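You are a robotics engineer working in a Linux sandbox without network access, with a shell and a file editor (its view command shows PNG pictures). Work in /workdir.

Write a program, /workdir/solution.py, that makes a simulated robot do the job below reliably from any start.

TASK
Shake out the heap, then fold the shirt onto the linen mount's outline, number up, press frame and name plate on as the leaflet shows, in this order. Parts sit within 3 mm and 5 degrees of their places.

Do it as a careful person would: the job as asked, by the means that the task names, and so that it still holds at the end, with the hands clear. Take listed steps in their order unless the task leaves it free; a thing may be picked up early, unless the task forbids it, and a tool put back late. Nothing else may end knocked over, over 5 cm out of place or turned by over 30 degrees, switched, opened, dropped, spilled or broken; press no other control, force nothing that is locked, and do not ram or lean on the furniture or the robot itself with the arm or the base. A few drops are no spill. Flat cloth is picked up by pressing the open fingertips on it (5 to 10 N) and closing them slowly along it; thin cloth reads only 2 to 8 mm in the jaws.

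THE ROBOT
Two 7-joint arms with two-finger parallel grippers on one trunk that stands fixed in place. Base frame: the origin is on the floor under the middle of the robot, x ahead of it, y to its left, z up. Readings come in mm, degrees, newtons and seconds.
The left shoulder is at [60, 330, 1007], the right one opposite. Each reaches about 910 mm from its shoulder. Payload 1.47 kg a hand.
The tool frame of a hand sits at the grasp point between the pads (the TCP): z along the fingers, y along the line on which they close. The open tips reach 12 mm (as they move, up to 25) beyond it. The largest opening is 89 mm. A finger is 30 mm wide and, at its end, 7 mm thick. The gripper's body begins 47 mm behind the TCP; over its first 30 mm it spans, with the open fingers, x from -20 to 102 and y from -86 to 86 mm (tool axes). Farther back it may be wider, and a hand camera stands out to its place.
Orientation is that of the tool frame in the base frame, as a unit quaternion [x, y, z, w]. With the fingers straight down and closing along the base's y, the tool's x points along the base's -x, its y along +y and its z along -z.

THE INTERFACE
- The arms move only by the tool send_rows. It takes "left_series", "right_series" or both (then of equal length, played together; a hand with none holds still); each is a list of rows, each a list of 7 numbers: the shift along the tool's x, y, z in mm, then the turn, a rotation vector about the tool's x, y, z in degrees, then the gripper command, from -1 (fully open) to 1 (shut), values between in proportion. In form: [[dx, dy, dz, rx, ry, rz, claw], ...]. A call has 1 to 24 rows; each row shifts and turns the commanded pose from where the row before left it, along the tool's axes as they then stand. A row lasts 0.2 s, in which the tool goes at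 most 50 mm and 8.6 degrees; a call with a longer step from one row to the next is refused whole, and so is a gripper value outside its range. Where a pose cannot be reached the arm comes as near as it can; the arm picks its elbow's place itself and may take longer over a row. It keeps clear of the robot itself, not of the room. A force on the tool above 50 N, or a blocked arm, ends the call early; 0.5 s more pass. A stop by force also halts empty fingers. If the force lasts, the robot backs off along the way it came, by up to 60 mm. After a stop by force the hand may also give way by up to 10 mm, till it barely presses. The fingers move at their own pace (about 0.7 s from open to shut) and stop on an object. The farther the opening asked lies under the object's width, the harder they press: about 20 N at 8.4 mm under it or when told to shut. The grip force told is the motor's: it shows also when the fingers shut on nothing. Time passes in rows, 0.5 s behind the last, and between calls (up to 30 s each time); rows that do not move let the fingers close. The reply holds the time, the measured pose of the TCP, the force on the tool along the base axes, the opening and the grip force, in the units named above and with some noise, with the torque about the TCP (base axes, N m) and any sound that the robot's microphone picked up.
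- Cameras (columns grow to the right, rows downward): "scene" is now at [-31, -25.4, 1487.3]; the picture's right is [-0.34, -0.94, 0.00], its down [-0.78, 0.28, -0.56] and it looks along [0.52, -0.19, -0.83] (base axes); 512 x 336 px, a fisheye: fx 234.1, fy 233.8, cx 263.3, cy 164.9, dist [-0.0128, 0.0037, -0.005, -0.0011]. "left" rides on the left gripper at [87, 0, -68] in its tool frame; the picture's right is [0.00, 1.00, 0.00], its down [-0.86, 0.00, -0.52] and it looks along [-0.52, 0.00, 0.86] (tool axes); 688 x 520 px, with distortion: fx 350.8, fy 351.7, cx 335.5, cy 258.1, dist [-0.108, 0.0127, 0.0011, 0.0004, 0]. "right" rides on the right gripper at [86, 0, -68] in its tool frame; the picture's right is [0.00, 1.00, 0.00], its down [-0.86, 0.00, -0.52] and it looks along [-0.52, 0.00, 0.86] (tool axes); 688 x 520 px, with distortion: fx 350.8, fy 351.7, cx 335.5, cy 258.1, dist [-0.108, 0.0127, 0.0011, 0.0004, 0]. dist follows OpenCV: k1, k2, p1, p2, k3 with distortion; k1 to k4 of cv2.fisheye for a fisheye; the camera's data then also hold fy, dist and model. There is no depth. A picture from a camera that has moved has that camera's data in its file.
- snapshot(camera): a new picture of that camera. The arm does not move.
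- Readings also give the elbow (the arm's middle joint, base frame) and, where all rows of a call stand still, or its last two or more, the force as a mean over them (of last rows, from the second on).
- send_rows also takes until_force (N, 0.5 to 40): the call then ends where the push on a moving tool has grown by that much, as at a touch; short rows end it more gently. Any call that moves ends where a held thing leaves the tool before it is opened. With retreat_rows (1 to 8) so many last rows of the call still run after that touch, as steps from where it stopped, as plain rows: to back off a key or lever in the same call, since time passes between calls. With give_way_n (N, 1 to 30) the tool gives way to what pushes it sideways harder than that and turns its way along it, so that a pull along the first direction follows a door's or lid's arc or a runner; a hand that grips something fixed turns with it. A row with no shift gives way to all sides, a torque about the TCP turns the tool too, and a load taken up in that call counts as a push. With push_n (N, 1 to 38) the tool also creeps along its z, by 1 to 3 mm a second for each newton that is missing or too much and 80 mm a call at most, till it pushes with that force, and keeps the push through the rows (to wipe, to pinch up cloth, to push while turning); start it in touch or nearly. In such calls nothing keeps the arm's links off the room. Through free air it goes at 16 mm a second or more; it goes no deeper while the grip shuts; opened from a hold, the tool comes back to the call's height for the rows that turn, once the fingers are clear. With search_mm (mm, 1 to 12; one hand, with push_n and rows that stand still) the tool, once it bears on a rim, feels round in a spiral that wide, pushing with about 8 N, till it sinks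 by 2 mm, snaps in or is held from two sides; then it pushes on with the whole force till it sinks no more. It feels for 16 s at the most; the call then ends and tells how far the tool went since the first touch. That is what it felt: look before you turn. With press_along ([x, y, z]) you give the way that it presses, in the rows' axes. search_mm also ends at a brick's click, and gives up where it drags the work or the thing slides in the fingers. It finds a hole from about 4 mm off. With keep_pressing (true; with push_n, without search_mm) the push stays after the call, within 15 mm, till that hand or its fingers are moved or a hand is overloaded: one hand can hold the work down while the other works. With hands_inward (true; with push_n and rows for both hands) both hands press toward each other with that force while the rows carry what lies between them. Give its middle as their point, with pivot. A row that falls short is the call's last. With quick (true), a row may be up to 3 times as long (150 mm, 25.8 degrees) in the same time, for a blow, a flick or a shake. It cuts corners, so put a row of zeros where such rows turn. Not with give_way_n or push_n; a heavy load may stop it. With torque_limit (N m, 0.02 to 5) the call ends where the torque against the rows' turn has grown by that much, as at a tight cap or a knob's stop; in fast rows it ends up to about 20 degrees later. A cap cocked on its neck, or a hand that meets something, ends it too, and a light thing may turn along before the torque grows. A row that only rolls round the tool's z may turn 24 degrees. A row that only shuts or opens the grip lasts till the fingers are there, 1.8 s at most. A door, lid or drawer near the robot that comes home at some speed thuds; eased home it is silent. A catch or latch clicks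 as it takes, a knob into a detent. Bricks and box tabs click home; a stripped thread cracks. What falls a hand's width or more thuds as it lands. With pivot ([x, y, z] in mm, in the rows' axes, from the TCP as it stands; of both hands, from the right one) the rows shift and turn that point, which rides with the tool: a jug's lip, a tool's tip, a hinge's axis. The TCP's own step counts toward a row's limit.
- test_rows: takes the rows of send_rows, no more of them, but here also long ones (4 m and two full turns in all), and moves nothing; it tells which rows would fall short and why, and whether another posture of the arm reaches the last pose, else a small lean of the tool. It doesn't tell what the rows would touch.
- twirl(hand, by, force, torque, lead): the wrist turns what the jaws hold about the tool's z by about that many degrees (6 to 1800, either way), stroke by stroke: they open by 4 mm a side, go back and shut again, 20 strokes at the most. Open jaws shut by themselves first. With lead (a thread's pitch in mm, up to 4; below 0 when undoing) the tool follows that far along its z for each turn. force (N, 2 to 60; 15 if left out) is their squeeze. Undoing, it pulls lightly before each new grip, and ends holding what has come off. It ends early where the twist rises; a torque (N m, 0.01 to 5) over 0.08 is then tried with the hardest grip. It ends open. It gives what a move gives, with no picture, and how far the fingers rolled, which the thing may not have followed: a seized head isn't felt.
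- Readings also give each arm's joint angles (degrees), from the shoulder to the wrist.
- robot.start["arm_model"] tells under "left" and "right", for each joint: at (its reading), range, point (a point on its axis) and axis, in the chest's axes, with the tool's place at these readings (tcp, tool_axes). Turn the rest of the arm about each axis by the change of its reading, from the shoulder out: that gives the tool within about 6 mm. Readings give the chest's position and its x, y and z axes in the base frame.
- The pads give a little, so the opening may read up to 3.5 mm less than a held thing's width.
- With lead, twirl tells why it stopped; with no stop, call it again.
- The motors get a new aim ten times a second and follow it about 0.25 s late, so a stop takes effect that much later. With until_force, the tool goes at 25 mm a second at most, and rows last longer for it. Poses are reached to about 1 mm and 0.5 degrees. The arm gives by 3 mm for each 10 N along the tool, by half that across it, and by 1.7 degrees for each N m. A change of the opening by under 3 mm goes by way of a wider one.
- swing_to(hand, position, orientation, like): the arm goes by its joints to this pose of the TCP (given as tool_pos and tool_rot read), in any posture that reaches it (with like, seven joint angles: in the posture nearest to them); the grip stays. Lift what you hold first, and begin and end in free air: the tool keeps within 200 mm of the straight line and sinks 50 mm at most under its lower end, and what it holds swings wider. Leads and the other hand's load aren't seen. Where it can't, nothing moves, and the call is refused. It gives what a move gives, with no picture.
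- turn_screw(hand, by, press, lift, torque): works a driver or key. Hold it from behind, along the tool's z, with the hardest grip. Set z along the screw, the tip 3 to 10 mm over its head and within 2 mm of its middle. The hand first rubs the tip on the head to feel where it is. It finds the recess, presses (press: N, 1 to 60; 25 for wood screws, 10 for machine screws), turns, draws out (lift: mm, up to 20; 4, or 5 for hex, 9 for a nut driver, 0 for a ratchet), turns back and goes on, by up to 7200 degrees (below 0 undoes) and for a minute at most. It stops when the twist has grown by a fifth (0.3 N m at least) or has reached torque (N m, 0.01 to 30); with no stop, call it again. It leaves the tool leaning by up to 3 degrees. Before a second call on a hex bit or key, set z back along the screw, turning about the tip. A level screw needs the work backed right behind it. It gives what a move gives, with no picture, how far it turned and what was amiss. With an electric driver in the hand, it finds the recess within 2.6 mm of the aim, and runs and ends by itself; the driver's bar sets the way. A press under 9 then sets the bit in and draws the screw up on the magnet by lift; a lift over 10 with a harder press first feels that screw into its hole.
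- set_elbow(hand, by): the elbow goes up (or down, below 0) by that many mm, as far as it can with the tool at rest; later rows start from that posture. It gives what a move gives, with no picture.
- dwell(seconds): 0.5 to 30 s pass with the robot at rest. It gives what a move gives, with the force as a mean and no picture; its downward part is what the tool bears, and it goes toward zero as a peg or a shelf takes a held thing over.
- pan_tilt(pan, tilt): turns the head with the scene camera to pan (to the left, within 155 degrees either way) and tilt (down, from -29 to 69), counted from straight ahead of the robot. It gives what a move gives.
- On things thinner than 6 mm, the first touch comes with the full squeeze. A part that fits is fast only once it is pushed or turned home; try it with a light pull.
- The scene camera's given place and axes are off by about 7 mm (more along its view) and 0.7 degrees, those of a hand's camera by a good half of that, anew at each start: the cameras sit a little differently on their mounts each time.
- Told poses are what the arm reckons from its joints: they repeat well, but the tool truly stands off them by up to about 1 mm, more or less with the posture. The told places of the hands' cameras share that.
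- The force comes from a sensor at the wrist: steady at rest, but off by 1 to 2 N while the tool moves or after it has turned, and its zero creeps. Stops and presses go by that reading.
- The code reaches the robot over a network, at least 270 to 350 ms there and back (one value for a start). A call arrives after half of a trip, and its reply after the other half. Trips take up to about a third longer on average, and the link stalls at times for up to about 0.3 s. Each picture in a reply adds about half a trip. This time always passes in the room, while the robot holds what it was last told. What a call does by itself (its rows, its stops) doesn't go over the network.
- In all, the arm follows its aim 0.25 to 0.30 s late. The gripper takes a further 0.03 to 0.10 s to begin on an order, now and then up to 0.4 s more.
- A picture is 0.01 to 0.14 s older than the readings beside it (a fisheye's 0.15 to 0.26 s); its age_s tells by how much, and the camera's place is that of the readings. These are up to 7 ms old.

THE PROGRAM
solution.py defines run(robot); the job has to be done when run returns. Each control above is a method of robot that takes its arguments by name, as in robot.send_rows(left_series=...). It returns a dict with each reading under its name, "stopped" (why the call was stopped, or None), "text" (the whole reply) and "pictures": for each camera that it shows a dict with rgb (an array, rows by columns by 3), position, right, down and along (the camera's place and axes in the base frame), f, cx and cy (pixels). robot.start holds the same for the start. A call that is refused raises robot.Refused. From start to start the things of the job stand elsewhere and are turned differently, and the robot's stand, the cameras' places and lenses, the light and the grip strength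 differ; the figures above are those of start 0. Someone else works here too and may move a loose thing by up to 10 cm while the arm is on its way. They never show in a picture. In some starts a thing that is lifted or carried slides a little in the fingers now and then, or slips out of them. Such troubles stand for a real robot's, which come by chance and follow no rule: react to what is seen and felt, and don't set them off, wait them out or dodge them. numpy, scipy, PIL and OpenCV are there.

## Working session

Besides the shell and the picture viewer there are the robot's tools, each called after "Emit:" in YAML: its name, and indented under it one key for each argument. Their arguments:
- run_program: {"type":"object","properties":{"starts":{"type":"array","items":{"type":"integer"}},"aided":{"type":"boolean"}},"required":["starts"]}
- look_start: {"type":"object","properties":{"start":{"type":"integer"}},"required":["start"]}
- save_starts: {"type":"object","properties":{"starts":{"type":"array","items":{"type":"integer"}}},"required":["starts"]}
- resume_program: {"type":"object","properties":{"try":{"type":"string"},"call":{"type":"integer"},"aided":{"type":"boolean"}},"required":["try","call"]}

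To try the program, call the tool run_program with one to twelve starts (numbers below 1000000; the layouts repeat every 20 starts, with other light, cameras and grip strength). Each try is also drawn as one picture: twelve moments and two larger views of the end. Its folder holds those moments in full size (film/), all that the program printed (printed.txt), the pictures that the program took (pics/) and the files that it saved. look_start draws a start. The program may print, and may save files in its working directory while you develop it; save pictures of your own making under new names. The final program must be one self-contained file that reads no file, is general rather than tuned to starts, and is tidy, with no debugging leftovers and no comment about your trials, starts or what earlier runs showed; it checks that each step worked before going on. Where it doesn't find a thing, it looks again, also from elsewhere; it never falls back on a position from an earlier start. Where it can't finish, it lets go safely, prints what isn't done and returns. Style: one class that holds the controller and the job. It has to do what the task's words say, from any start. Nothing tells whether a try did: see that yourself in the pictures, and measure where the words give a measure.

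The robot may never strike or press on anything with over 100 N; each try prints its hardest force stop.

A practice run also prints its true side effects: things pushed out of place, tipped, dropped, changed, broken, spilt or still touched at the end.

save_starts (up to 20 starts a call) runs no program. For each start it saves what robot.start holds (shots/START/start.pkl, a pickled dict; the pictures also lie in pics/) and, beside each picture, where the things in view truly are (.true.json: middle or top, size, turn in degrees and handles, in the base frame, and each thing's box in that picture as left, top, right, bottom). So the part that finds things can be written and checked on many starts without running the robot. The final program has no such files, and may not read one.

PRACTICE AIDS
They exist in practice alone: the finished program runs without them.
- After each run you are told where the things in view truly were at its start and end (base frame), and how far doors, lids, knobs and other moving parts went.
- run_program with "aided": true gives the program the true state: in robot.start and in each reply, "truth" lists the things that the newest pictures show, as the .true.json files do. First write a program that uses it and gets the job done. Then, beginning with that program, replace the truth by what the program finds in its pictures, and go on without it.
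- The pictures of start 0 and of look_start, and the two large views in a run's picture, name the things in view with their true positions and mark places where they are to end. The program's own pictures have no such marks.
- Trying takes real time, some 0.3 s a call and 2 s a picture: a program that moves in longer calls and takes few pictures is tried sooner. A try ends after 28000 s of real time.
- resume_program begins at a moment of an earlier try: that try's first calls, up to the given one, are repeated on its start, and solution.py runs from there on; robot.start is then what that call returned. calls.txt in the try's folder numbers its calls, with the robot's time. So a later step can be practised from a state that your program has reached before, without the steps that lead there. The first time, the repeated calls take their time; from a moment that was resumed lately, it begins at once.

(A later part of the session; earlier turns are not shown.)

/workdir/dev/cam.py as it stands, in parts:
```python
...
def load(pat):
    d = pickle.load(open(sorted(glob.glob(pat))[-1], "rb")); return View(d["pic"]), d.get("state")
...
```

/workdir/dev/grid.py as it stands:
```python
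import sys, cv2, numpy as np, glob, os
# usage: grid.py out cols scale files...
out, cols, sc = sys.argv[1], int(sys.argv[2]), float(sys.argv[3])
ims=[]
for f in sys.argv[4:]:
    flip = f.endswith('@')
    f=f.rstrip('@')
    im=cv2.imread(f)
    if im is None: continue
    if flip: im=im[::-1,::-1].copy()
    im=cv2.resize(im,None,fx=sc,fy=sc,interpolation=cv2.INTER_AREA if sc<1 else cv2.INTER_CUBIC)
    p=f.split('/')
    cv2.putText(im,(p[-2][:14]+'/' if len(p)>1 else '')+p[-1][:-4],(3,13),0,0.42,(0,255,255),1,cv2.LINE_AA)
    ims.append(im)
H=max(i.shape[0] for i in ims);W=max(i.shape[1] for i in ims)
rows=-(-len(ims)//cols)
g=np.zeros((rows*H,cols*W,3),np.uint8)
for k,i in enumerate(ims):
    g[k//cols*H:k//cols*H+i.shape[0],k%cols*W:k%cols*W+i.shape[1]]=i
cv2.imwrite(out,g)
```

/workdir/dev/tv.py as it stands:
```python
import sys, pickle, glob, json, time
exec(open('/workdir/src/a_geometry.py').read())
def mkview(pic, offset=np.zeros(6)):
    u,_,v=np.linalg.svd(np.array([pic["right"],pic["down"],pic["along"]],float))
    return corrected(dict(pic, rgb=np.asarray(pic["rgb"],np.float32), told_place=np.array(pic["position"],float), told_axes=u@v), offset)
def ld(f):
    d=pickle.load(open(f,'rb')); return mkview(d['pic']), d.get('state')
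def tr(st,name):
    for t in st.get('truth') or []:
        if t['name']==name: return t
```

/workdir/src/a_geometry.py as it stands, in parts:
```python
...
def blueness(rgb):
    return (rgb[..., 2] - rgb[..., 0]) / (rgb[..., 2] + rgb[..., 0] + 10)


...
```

```bash
cd /workdir; ls runs/005_start0 runs/005_start0/film runs/005_start0/pics | head -100; cat runs/005_start0/log.txt | cut -c1-220 | head -120
```

```text
runs/005_start0:
calls.txt
film
film.png
log.txt
p004_start_s.pkl
p004_start_s.png
p008_hang_s.pkl
p008_hang_s.png
p009_hang_l.pkl
p009_hang_l.png
p011_tail_s.pkl
p011_tail_s.png
p012_tail_l.pkl
p012_tail_l.png
p016_hang_s.pkl
p016_hang_s.png
p017_hang_r.pkl
p017_hang_r.png
p019_tail_s.pkl
p019_tail_s.png
p020_tail_r.pkl
p020_tail_r.png
p024_hang_s.pkl
p024_hang_s.png
p025_hang_l.pkl
p025_hang_l.png
p027_tail_s.pkl
p027_tail_s.png
p028_tail_l.pkl
p028_tail_l.png
p033_diag_s.pkl
p033_diag_s.png
p035_diag_s.pkl
p035_diag_s.png
p037_dtail_s.pkl
p037_dtail_s.png
p039_dtail_s.pkl
p039_dtail_s.png
p040_dtail_r.pkl
p040_dtail_r.png
p045_sleeves_s.pkl
p045_sleeves_s.png
p047_sleeves_s.pkl
p047_sleeves_s.png
p050_laid_s.pkl
p050_laid_s.png
p052_laid_l.pkl
p052_laid_l.png
pics
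printed.txt
solution.py

runs/005_start0/film:
00_0s.png
01_10s.png
02_25s.png
03_37s.png
04_41s.png
05_57s.png
06_72s.png
07_78s.png
08_84s.png
09_95s.png
10_112s.png
11_115s.png

runs/005_start0/pics:
000_left.json
000_left.png
000_right.json
000_right.png
000_scene.json
000_scene.png
005_scene.json
005_scene.png
010_scene.json
010_scene.png
011_left.json
011_left.png
013_scene.json
013_scene.png
014_left.json
014_left.png
020_scene.json
020_scene.png
021_right.json
021_right.png
023_scene.json
023_scene.png
024_right.json
024_right.png
030_scene.json
030_scene.png
031_left.json
031_left.png
033_scene.json
033_scene.png
034_left.json
034_left.png
#1 swing t=5.5 real=5 stop=None
     l [400, 330, 1150] e[0.3, -0.2, 0.3] F[-0.7, -0.6, -0.1] g89.0/0 q[4, -24, -3, 110, -1, 94, 91]
#2 swing t=8.4 real=9 stop=None
     r [400, -330, 1150] e[-0.3, 0.0, 0.0] F[0.2, 0.2, -0.5] g89.0/0 q[5, -24, -4, 110, -1, 94, 92]
   pic p004_start_s ([[329, -101, 742], [383, -95, 741], [435, -195, 741], [339, -18, 741], [484, -119, 744]], 0.2, {'top_z': 838.0})
#5 over t=12.6 real=22 stop=None
     r [432, -183, 770] e[0.9, 0.7, 0.5] F[0.3, 0.4, 0.3] g60.2/0 q[10, 10, 11, 144, -4, 27, 114]
#6 pinch t=16.5 real=192 stop=None
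     r [431, -183, 770] e[0.4, 0.8, 0.5] F[-1.8, 0.6, 6.8] g7.7/11 q[10, 10, 11, 144, -4, 27, 115]
#7 hang t=20.6 real=259 stop=None
     l [400, 299, 1050] e[0.0, -0.1, 0.0] F[-0.5, -0.3, 0.1] g60.2/0 q[6, -27, -1, 129, 0, 78, 96]
     r [420, -72, 1358] e[0.3, -1.4, -1.6] F[0.3, 0.1, -1.1] g7.0/10 q[14, -22, 5, 92, 30, 75, 112]
   pic p008_hang_s ([[454, -10, 1196], [445, -21, 1261], [427, -70, 1345], [382, -114, 981], [465, -2, 1161]], 0.11, {'top_z': 1370.0})
   pic p009_hang_l ([[454, -10, 1196], [445, -21, 1261], [427, -70, 1345], [382, -114, 981], [465, -2, 1161]], 0.11, {'top_z': 1370.0})
length 379.0 3
#10 tail t=24.5 real=307 stop=None
     r [420, -242, 966] e[-0.4, -1.2, -2.5] F[0.3, 0.6, -0.8] g7.0/10 q[7, -21, -4, 140, 22, 61, 83]
   pic p011_tail_s ([[435, -183, 797], [429, -195, 857], [421, -243, 951], [367, -63, 741], [454, -176, 762]], 0.16, {'top_z': 972.0})
   pic p012_tail_l ([[435, -183, 797], [429, -195, 857], [421, -243, 951], [367, -63, 741], [454, -176, 762]], 0.16, {'top_z': 972.0})
#13 over t=27.9 real=347 stop=None
     l [366, -82, 769] e[-0.5, -0.8, -0.3] F[-0.4, -0.6, 0.4] g60.2/0 q[31, 28, 23, 118, -17, 37, 155]
#14 pinch t=31.6 real=401 stop=None
     l [367, -83, 770] e[0.3, -1.7, 0.5] F[-0.9, -1.7, 5.1] g8.3/12 q[31, 28, 23, 118, -17, 37, 156]
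#15 hang t=36.8 real=576 stop=None
     l [423, -110, 1357] e[3.1, 0.2, -3.2] F[-0.5, -0.2, -0.2] g8.3/12 q[21, -2, 25, 74, 12, 65, 135]
     r [400, -502, 1047] e[-0.5, -1.5, -2.9] F[0.2, 0.4, -0.5] g59.5/0 q[-6, -20, -18, 123, -6, 76, 69]
   pic p016_hang_s ([[520, -144, 1087], [362, -97, 932], [459, -110, 1028], [435, -114, 1327], [498, -141, 1270]], 0.12, {'top_z': 1367.0})
   pic p017_hang_r ([[520, -144, 1087], [362, -97, 932], [459, -110, 1028], [435, -114, 1327], [498, -141, 1270]], 0.12, {'top_z': 1367.0})
length 428.0 1
#18 tail t=40.5 real=663 stop=None
     l [418, 39, 1018] e[-1.7, 0.4, -0.4] F[-0.8, -0.4, 0.1] g8.3/12 q[16, -12, 14, 125, 24, 58, 110]
   pic p019_tail_s ([[509, 20, 742], [366, -184, 742], [463, -93, 743], [418, 45, 985], [472, 35, 912]], 0.21, {'top_z': 1020.0})
   pic p020_tail_r ([[509, 20, 742], [366, -184, 742], [463, -93, 743], [418, 45, 985], [472, 35, 912]], 0.21, {'top_z': 1020.0})
#21 over t=43.7 real=724 stop=None
     r [365, -166, 768] e[-0.7, 0.2, -1.2] F[-0.1, 0.4, 1.6] g60.2/1 q[11, 2, 17, 154, -1, 24, 119]
#22 pinch t=51.8 real=886 stop=None
     r [367, -166, 770] e[0.6, -0.4, 1.0] F[-1.2, 0.5, 6.9] g6.4/9 q[11, 2, 17, 154, -1, 24, 119]
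#23 hang t=56.8 real=942 stop=None
     l [398, 298, 1049] e[-1.9, -0.6, -1.0] F[-0.5, -0.2, 0.1] g60.5/0 q[2, -27, 2, 129, 1, 78, 94]
     r [419, -70, 1358] e[-1.2, 0.5, -2.4] F[0.7, -0.4, -1.3] g6.1/8 q[17, -23, 4, 92, 28, 74, 113]
   pic p024_hang_s ([[511, -32, 1095], [440, -78, 1329], [443, -87, 1045], [336, -49, 877], [463, -78, 937]], 0.11, {'top_z': 1355.0})
   pic p025_hang_l ([[511, -32, 1095], [440, -78, 1329], [443, -87, 1045], [336, -49, 877], [463, -78, 937]], 0.11, {'top_z': 1355.0})
length 483.0 3
#26 tail t=60.2 real=965 stop=None
     r [418, -241, 1070] e[-1.5, 0.0, -2.7] F[0.4, 0.2, -1.0] g5.1/20 q[11, -24, -7, 126, 17, 77, 91]
   pic p027_tail_s ([[513, -162, 811], [429, -258, 1041], [418, -282, 751], [342, -28, 741], [458, -80, 742]], 0.26, {'top_z': 1067.0})
   pic p028_tail_l ([[513, -162, 811], [429, -258, 1041], [418, -282, 751], [342, -28, 741], [458, -80, 742]], 0.26, {'top_z': 1067.0})
#29 over t=63.7 real=987 stop=None
     l [342, -47, 768] e[-0.4, -0.9, -0.9] F[-0.4, -0.3, 0.2] g60.5/0 q[25, 22, 28, 128, -18, 34, 157]
#30 pinch t=72.1 real=1058 stop=None
     l [343, -49, 768] e[1.4, -2.6, -0.7] F[1.1, -1.1, 5.8] g6.1/7 q[25, 22, 27, 128, -19, 32, 157]
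#31 spread t=74.5 real=1082 stop=None
     l [401, 104, 1167] e[1.3, -1.8, -3.3] F[-0.2, -0.4, 0.1] g4.8/20 q[10, -19, 10, 106, 22, 86, 109]
     r [398, -307, 1167] e[-1.8, 0.8, -2.6] F[0.5, 0.5, -1.0] g5.1/20 q[8, -24, -13, 109, 14, 96, 88]
#32 stretch t=77.1 real=1105 stop=stopped in row 5 (left hand): the force on the tool changed by as much as was asked; the commanded pose now lies on the row's line, as far along as the tool got
     l [401, 138, 1166] e[1.1, -27.9, -4.0] F[0.2, -2.5, -0.5] g4.8/20 q[8, -21, 7, 108, 22, 88, 105]
     r [398, -343, 1168] e[-1.7, 24.9, -2.2] F[0.1, 2.5, -0.2] g5.1/20 q[8, -23, -18, 107, 13, 98, 84]
     stopped in row 5 (left hand): the force on the tool changed by as much as was asked; the commanded pose now lies on the row's line, as far along as the tool got
span [  2.8 480.2  -1.8]
   pic p033_diag_s ([[421, -122, 984], [409, -359, 1138], [403, -228, 891], [401, 151, 1133], [392, 12, 957]], 0.13, {'top_z': 1166.0})
#34 shake t=80.2 real=1133 stop=None
     l [402, 138, 1167] e[0.5, 0.4, 1.0] F[-0.2, -2.5, -0.5] g4.8/20 q[8, -21, 8, 108, 22, 88, 105]
     r [398, -342, 1167] e[0.2, 0.1, -1.0] F[0.0, 2.4, -0.1] g5.1/20 q[8, -23, -18, 107, 13, 98, 84]
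   pic p035_diag_s ([[417, -122, 983], [410, -359, 1137], [402, -228, 890], [401, 151, 1134], [401, 12, 956]], 0.13, {'top_z': 1167.0})
held {'left': 3, 'right': 1}
#36 lay t=83.6 real=1181 stop=None
     l [550, 139, 849] e[-0.4, 1.1, 1.4] F[0.2, -2.7, 0.0] g4.8/20 q[6, 17, 10, 119, 24, 42, 88]
     r [551, -343, 852] e[1.2, -0.1, 4.3] F[-2.7, 2.1, 9.7] g5.1/19 q[10, 16, -20, 118, 31, 54, 60]
   pic p037_dtail_s ([[469, -127, 742], [560, -364, 826], [339, -222, 746], [549, 151, 817], [418, 19, 742]], 0.49, {'top_z': 850.0})
#38 open t=87.2 real=1232 stop=None
     r [550, -402, 928] e[-1.4, 0.3, -3.7] F[0.3, 0.2, -0.3] g60.2/0 q[6, 12, -24, 110, 26, 67, 60]
   pic p039_dtail_s ([[470, -117, 742], [551, -301, 742], [352, -221, 745], [549, 152, 816], [410, 29, 742]], 0.51, {'top_z': 849.0})
   pic p040_dtail_r ([[470, -117, 742], [551, -301, 742], [352, -221, 745], [549, 152, 816], [410, 29, 742]], 0.51, {'top_z': 849.0})
#41 over t=90.4 real=1267 stop=None
     r [366, -220, 766] e[-1.3, 0.5, -3.4] F[-0.1, 0.4, 0.1] g60.2/0 q[24, -1, -4, 159, 0, 22, 39]
#42 pinch t=94.7 real=1321 stop=None
     r [369, -219, 767] e[1.9, 1.6, -2.3] F[0.2, 2.1, 7.3] g3.8/20 q[24, -1, -4, 158, 0, 22, 40]
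#43 spread t=97.7 real=1368 stop=None
     l [401, 115, 1230] e[0.8, 0.8, -0.5] F[0.7, -1.2, -0.6] g4.8/20 q[7, -16, 10, 93, 22, 96, 111]
     r [399, -315, 1226] e[-1.0, 0.7, -4.0] F[0.5, 1.5, -0.7] g3.8/20 q[6, -19, -14, 94, 16, 106, 88]
#44 stretch t=99.5 real=1390 stop=stopped in row 2 (left hand): the force on the tool changed by as much as was asked; the commanded pose now lies on the row's line, as far along as the tool got
     l [400, 126, 1231] e[-0.3, -48.5, 0.9] F[0.0, -3.1, -0.3] g4.8/20 q[7, -17, 9, 94, 22, 96, 109]
     r [399, -326, 1226] e[0.1, 49.5, 0.3] F[0.1, 3.0, 0.0] g3.8/20 q[6, -18, -15, 93, 16, 107, 86]
     stopped in row 2 (left hand): the force on the tool changed by as much as was asked; the commanded pose now lies on the row's line, as far along as the tool got
span [  0.6 451.3   4.6]
   pic p045_sleeves_s ([[412, 38, 942], [413, -250, 917], [398, -306, 1218], [399, 137, 1198], [380, -94, 1122]], 0.14, {'top_z': 1232.0})
#46 shake t=103.4 real=1437 stop=None
     l [401, 121, 1231] e[1.1, 0.5, -0.1] F[-0.2, -2.0, -0.3] g4.8/20 q[6, -16, 10, 93, 22, 96, 110]
     r [399, -321, 1226] e[-0.1, 0.0, 0.0] F[0.1, 1.9, 0.0] g3.8/19 q[6, -19, -14, 94, 16, 107, 87]
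   pic p047_sleeves_s ([[410, 44, 938], [407, -248, 912], [398, -302, 1218], [400, 133, 1198], [378, -94, 1116]], 0.14, {'top_z': 1232.0})
#48 lay t=108.0 real=1490 stop=None
     l [678, 120, 780] e[-1.9, -0.3, 0.0] F[-0.1, -3.5, -0.1] g4.8/20 q[8, 38, 10, 107, 0, 12, 105]
     r [679, -324, 781] e[-0.7, -2.9, 0.7] F[0.0, 3.4, 0.6] g3.8/20 q[5, 34, -5, 110, 46, 20, 50]
#49 open t=111.8 real=1515 stop=None
     l [402, 331, 1150] e[2.5, 0.9, -0.3] F[-0.1, -0.2, -0.2] g44.8/0 q[-6, -24, 5, 110, 1, 94, 88]
     r [400, -331, 1150] e[-0.5, -1.3, 0.1] F[0.0, 0.0, -0.1] g44.5/0 q[16, -25, -11, 110, -5, 94, 96]
   pic p050_laid_s ([[462, 31, 742], [435, -269, 748], [673, -351, 752], [685, 103, 749], [610, -124, 746]], 0.65, {'top_z': 768.0})
#51 top t=114.7 real=1520 stop=None
     l [481, 82, 1179] e[0.9, 3.2, -0.8] F[0.1, -0.1, -0.3] g44.8/0 q[11, 16, 32, 63, -17, 110, 128]
   pic p052_laid_l ([[462, 31, 742], [435, -269, 748], [673, -351, 752], [685, 103, 749], [610, -124, 746]], 0.65, {'top_z': 768.0})
```

View /workdir/start0/pics/000_scene.png

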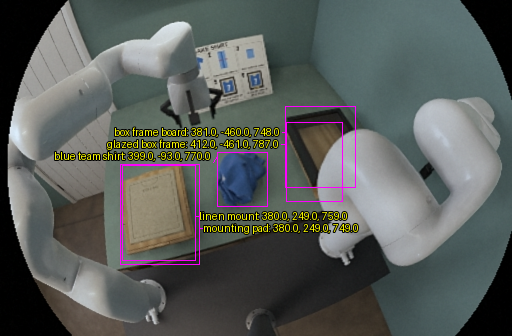

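```bash
cd /workdir; python3 dev/grid.py /tmp/a.png 4 0.62 runs/005_start*/p*_laid_l.png; python3 dev/grid.py /tmp/b.png 4 0.85 $(for s in 0 1 2 5 6 9 13 16; do ls runs/005_start$s/p*_diag_s.png | tail -1;  ls runs/005_start$s/p*_sleeves_s.png | tail -1; done); ls pics shots/0 shots/0/pics
```

```text
pics:

shots/0:
pics
start.pkl

shots/0/pics:
000_left.json
000_left.png
000_left.true.json
000_right.json
000_right.png
000_right.true.json
000_scene.json
000_scene.png
000_scene.true.json
```

View /tmp/a.png

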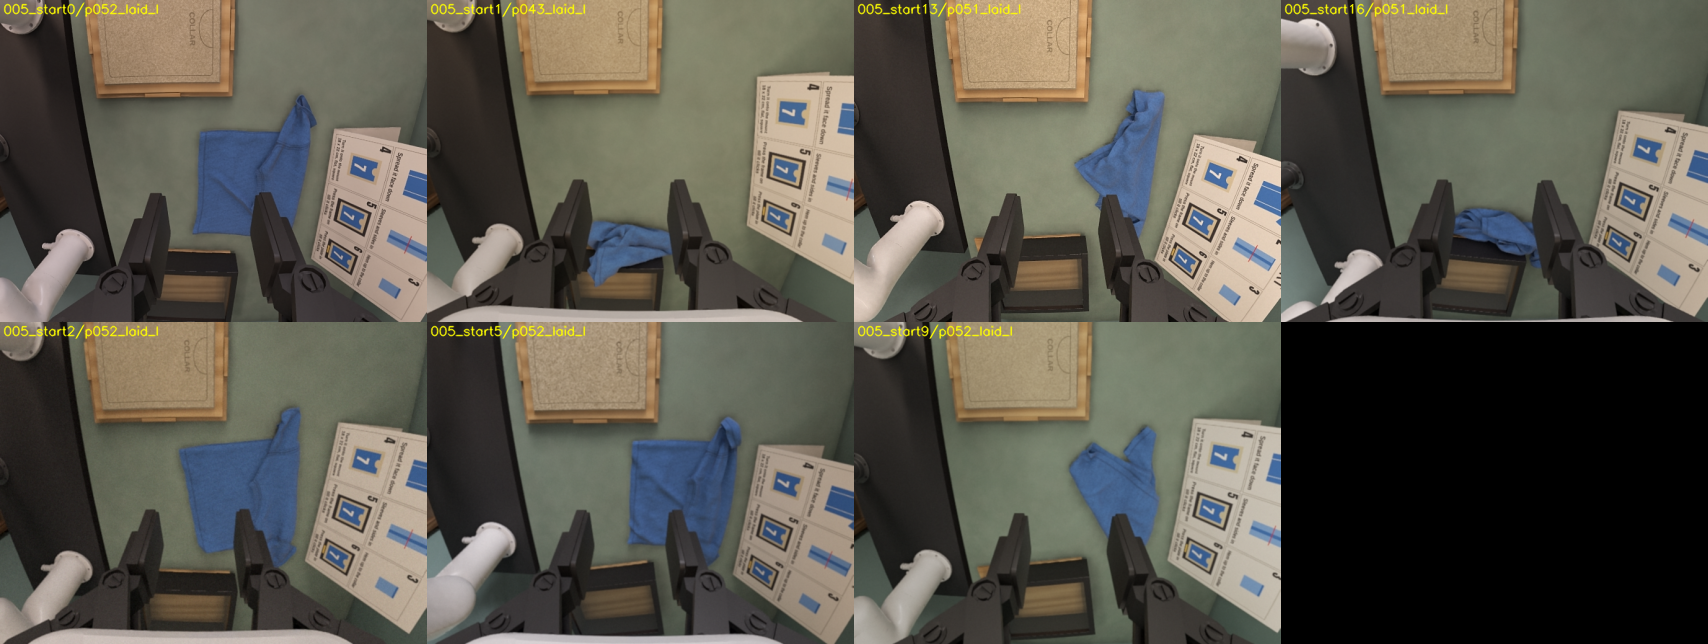

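View /tmp/b.png

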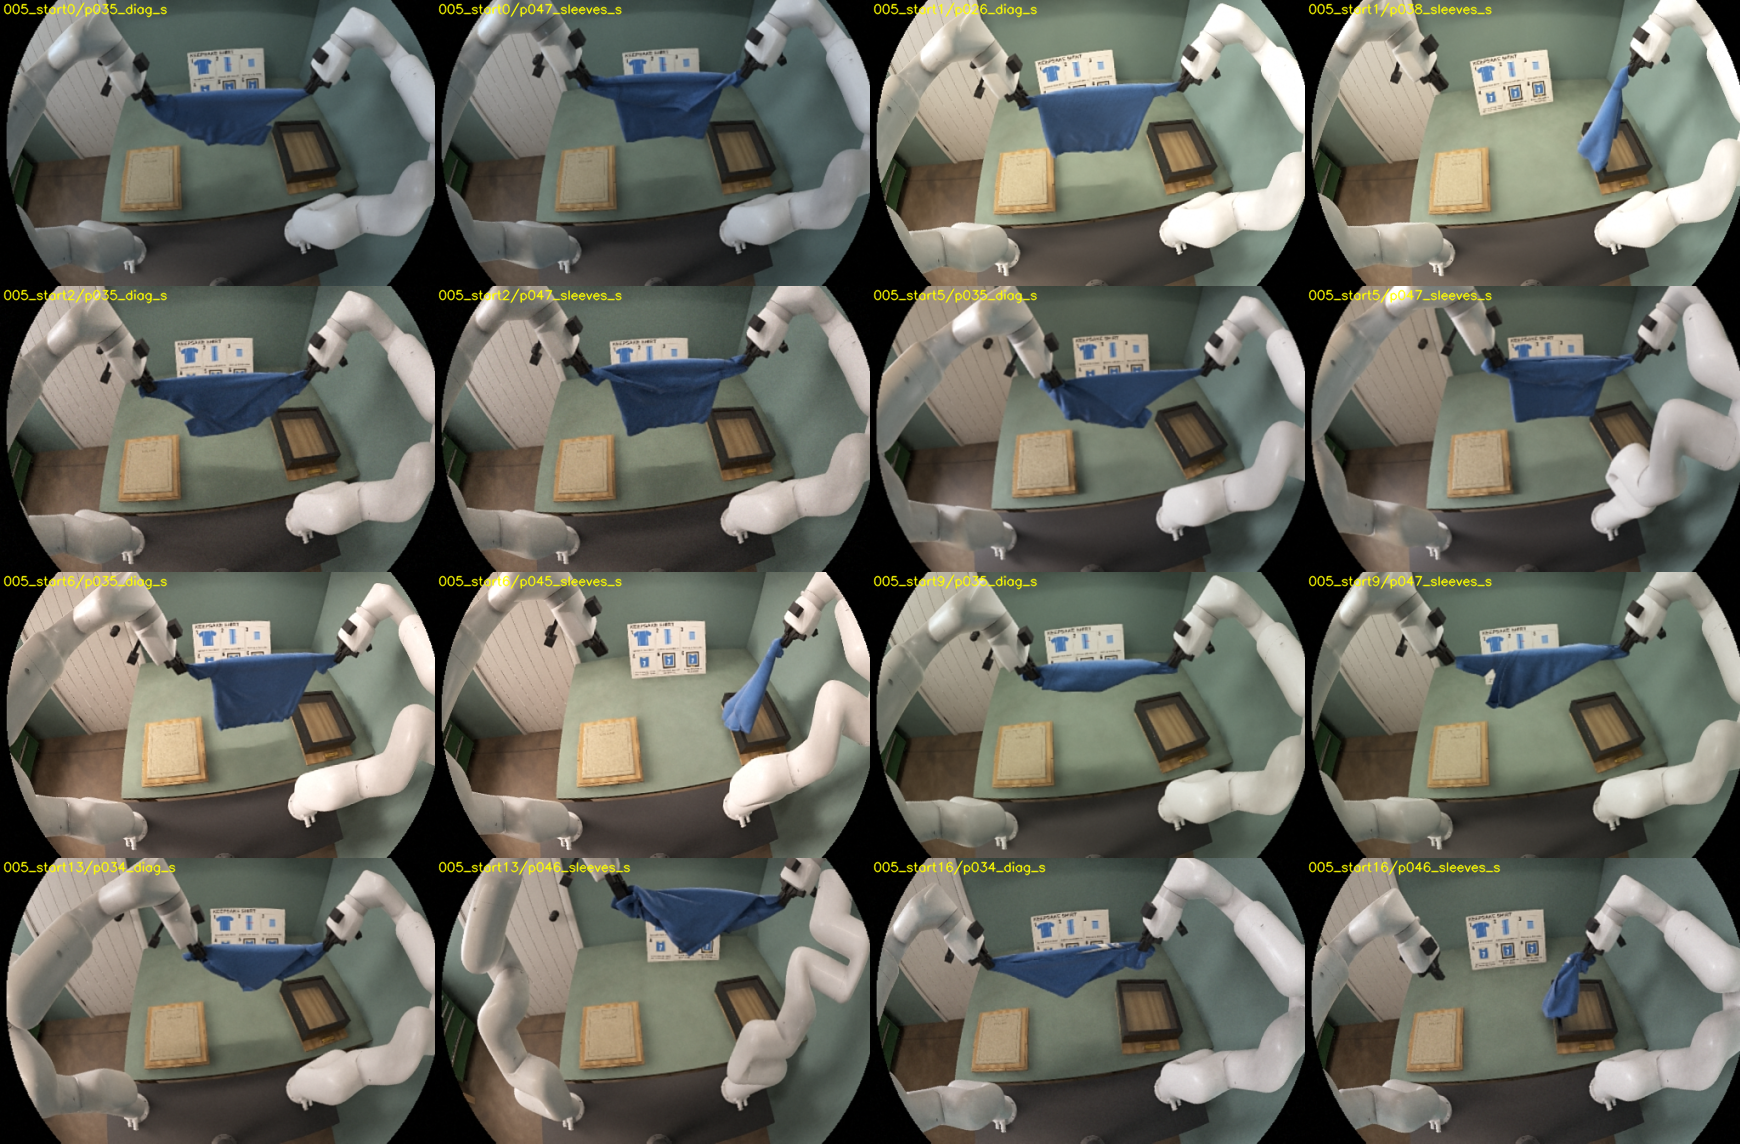

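```bash
cd /workdir; cat > /tmp/t.py <<'E'
exec(open('/workdir/dev/tv.py').read())
ims=[]
for f in sorted(glob.glob('runs/005_start*/p*_laid_l.pkl'))+sorted(glob.glob('runs/005_start*/p012_tail_?.pkl')):
    v,st=ld(f); rgb=cv2.GaussianBlur(v['rgb'],(0,0),0.8)
    a=np.log((rgb[...,2]+8)/(rgb[...,1]+8)); b=blueness(rgb)
    m=b>0.3
    print(f, 'shirt B/G',np.percentile(a[m],[5,50,95]).round(2),'rest',np.percentile(a[b<0.2],[5,50,95,99]).round(2),'| B-R',np.percentile(b[m],[5,50,95]).round(2),np.percentile(b[b<0.2],[5,50,95,99]).round(2))
for s in range(20):
    st=pickle.load(open(f'shots/{s}/start.pkl','rb'))
    out=[]
    for cam in ('scene','left'):
        rgb=cv2.GaussianBlur(np.asarray(st['pictures'][cam]['rgb'],np.float32),(0,0),0.8)
        a=np.log((rgb[...,2]+8)/(rgb[...,1]+8)); b=blueness(rgb); m=b>0.3
        out.append((np.percentile(a[m],[5,50]).round(2).tolist(),np.percentile(a[b<0.2],[50,99]).round(2).tolist(),np.percentile(b[m],[50]).round(2).tolist(),np.percentile(b[a<0.2],[50,99]).round(2).tolist()))
    T={t['name']:t for t in json.load(open(f'shots/{s}/pics/000_scene.true.json'))} if 0 else None
    print(s,out)
E
python3 /tmp/t.py; cat shots/0/pics/000_scene.true.json | head -c 1500
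```

```text
runs/005_start0/p052_laid_l.pkl shirt B/G [0.36 0.37 0.43] rest [-0.23 -0.11  0.01  0.06] | B-R [0.3  0.32 0.39] [-0.21 -0.07 -0.03  0.03]
runs/005_start1/p043_laid_l.pkl shirt B/G [0.3  0.33 0.34] rest [-0.28 -0.18 -0.05  0.06] | B-R [0.3  0.34 0.36] [-0.23 -0.1  -0.04  0.04]
runs/005_start13/p051_laid_l.pkl shirt B/G [0.32 0.35 0.39] rest [-0.27 -0.16 -0.05  0.08] | B-R [0.3  0.34 0.39] [-0.23 -0.08 -0.03  0.07]
runs/005_start16/p051_laid_l.pkl shirt B/G [0.34 0.37 0.42] rest [-0.24 -0.13 -0.01  0.08] | B-R [0.31 0.34 0.42] [-0.19 -0.05 -0.01  0.04]
runs/005_start2/p052_laid_l.pkl shirt B/G [0.32 0.33 0.4 ] rest [-0.27 -0.12 -0.03  0.1 ] | B-R [0.3  0.31 0.39] [-0.22 -0.07 -0.03  0.09]
runs/005_start5/p052_laid_l.pkl shirt B/G [0.34 0.36 0.41] rest [-0.22 -0.11  0.02  0.07] | B-R [0.31 0.33 0.4 ] [-0.18 -0.04  0.    0.07]
runs/005_start9/p052_laid_l.pkl shirt B/G [0.32 0.33 0.39] rest [-0.25 -0.14 -0.05  0.01] | B-R [0.31 0.33 0.41] [-0.19 -0.05 -0.02  0.03]
runs/005_start0/p012_tail_l.pkl shirt B/G [0.37 0.41 0.43] rest [-0.35 -0.12  0.01  0.03] | B-R [0.31 0.34 0.39] [-0.31 -0.07 -0.03  0.02]
runs/005_start2/p012_tail_l.pkl shirt B/G [0.32 0.35 0.4 ] rest [-0.37 -0.16 -0.03 -0.01] | B-R [0.3  0.32 0.39] [-0.31 -0.07 -0.04  0.01]
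runs/005_start5/p012_tail_l.pkl shirt B/G [0.35 0.38 0.42] rest [-0.31 -0.11  0.02  0.04] | B-R [0.31 0.35 0.39] [-0.27 -0.03  0.02  0.07]
runs/005_start6/p012_tail_l.pkl shirt B/G [0.32 0.34 0.41] rest [-0.36 -0.14 -0.03 -0.02] | B-R [0.3  0.32 0.41] [-0.28 -0.05 -0.02  0.01]
runs/005_start9/p012_tail_l.pkl shirt B/G [0.31 0.33 0.38] rest [-0.37 -0.16 -0.05 -0.03] | B-R [0.3  0.33 0.4 ] [-0.28 -0.05 -0.02  0.01]
0 [([0.33, 0.39], [-0.01, 0.05], [0.38], [0.01, 0.11]), ([0.36, 0.38], [-0.13, 0.03], [0.32], [-0.07, 0.0])]
1 [([0.3, 0.31], [-0.09, 0.03], [0.31], [-0.04, 0.03]), ([0.31, 0.33], [-0.2, 0.14], [0.34], [-0.11, 0.08])]
2 [([0.32, 0.35], [-0.07, 0.06], [0.32], [-0.05, 0.05]), ([0.32, 0.35], [-0.17, -0.0], [0.32], [-0.08, -0.0])]
3 [([0.32, 0.33], [-0.1, 0.05], [0.31], [-0.06, 0.04]), ([0.32, 0.36], [-0.16, 0.15], [0.36], [-0.08, 0.04])]
4 [([0.33, 0.35], [-0.07, 0.06], [0.32], [-0.06, 0.05]), ([0.36, 0.39], [-0.12, 0.05], [0.33], [-0.06, 0.02])]
5 [([0.33, 0.36], [-0.05, 0.04], [0.34], [-0.02, 0.07]), ([0.35, 0.38], [-0.12, 0.01], [0.34], [-0.05, 0.01])]
6 [([0.33, 0.35], [-0.09, 0.04], [0.31], [-0.07, 0.03]), ([0.32, 0.34], [-0.14, -0.04], [0.33], [-0.05, 0.03])]
7 [([0.33, 0.36], [-0.08, 0.05], [0.33], [-0.03, 0.06]), ([0.33, 0.35], [-0.16, 0.02], [0.32], [-0.08, -0.0])]
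8 [([0.33, 0.35], [-0.08, 0.05], [0.32], [-0.06, 0.04]), ([0.33, 0.35], [-0.15, -0.03], [0.32], [-0.07, 0.0])]
9 [([0.3, 0.31], [-0.11, 0.03], [0.32], [-0.05, 0.03]), ([0.32, 0.33], [-0.16, -0.03], [0.33], [-0.05, 0.03])]
10 [([0.33, 0.37], [-0.04, 0.03], [0.36], [-0.0, 0.07]), ([0.32, 0.36], [-0.12, -0.02], [0.35], [-0.01, 0.04])]
11 [([0.31, 0.34], [-0.08, 0.05], [0.32], [-0.05, 0.04]), ([0.32, 0.35], [-0.15, -0.02], [0.33], [-0.06, 0.02])]
12 [([0.31, 0.33], [-0.11, 0.04], [0.31], [-0.08, 0.03]), ([0.34, 0.37], [-0.13, -0.03], [0.34], [-0.05, 0.03])]
13 [([0.32, 0.34], [-0.08, 0.04], [0.32], [-0.06, 0.03]), ([0.32, 0.34], [-0.17, -0.01], [0.31], [-0.08, -0.0])]
14 [([0.32, 0.33], [-0.08, 0.04], [0.31], [-0.07, 0.03]), ([0.33, 0.36], [-0.13, 0.01], [0.32], [-0.06, 0.02])]
15 [([0.32, 0.35], [-0.07, 0.03], [0.33], [-0.04, 0.03]), ([0.31, 0.33], [-0.17, 0.04], [0.31], [-0.09, -0.01])]
16 [([0.33, 0.36], [-0.07, 0.05], [0.34], [-0.03, 0.05]), ([0.33, 0.36], [-0.15, -0.03], [0.33], [-0.06, 0.0])]
{"time_s": 0.0, "things": [{"name": "blue team shirt", "centre": [399.0, -93.0, 770.0], "corners": [[291.0, -92.0, 751.0], [439.0, -207.0, 748.0], [495.0, -137.0, 742.0], [385.0, -5.0, 749.0]], "top_z": 838.0, "own_corners": [[329.0, -101.0, 742.0], [383.0, -95.0, 741.0], [435.0, -195.0, 741.0], [339.0, -18.0, 741.0]], "lies_open": 0.2, "neck": [484.0, -119.0, 744.0], "box": [217, 152, 267, 206]}, {"name": "glazed box frame", "centre": [412.0, -461.0, 787.0], "size": [252.0, 292.0, 72.0], "yaw": -92.0, "tilt": 0, "foot_top_z": [751.0, 823.0], "box": [285, 106, 355, 187]}, {"name": "name plate", "centre": [238.0, -453.0, 757.0], "size": [66.0, 16.0, 12.0], "yaw": -92.0, "tilt": 0, "foot_top_z": [751.0, 763.0]}, {"name": "linen mount", "centre": [380.0, 249.0, 759.0], "size": [252.0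, 292.0, 15.0], "yaw": -90.0, "tilt": 0, "foot_top_z": [752.0, 767.0], "box": [122, 165, 195, 260]}, {"name": "mounting pad", "centre": [380.0, 249.0, 749.0], "size": [272.0, 312.0, 18.0], "yaw": -90.0, "tilt": 0, "foot_top_z": [740.0, 758.0], "box": [120, 164, 199, 264]}, {"name": "box frame board", "centre": [381.0, -460.0, 748.0], "size": [255.0, 325.0, 17.0], "yaw": -92.0, "tilt": 0, "foot_top_z": [740.0, 757.0], "box": [286, 122, 342, 201]}]}Traceback (most recent call last):
  File "/tmp/t.py", line 14, in <module>
    out.append((np.percentile(a[m],[5,50]).round(2).tolist(),np.percentile(a[b<0.2],[50,99]).round(2).tolist(),np.percentile(b[m],[50]).round(2).tolist(),np.percentile(b[a<0.2],[50,99]).round(2).tolist()))
                ~~~~~~~~~~~~~^^^^^^^^^^^^^
    return _quantile_unchecked(
        a, q, axis, out, overwrite_input, method, keepdims, weights)
    return _ureduce(a,
                    func=_quantile_ureduce_func,
    ...<5 lines>...
                    overwrite_input=overwrite_input,
                    method=method)
    r = func(a, **kwargs)
    result = _quantile(arr,
                       quantiles=q,
    ...<2 lines>...
                       out=out,
                       weights=wgt)
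    slices_having_nans = np.isnan(arr[-1, ...])
                                  ~~~^^^^^^^^^
IndexError: index -1 is out of bounds for axis 0 with size 0
```

```bash
cd /workdir; python3 dev/grid.py /tmp/a.png 6 0.45 $(ls runs/005_start*/p*_tail_[lr].png | head -24); python3 dev/grid.py /tmp/b.png 6 0.6 $(ls runs/005_start*/p*_hang_s.png | head -24)
```

```text
(no output)
```

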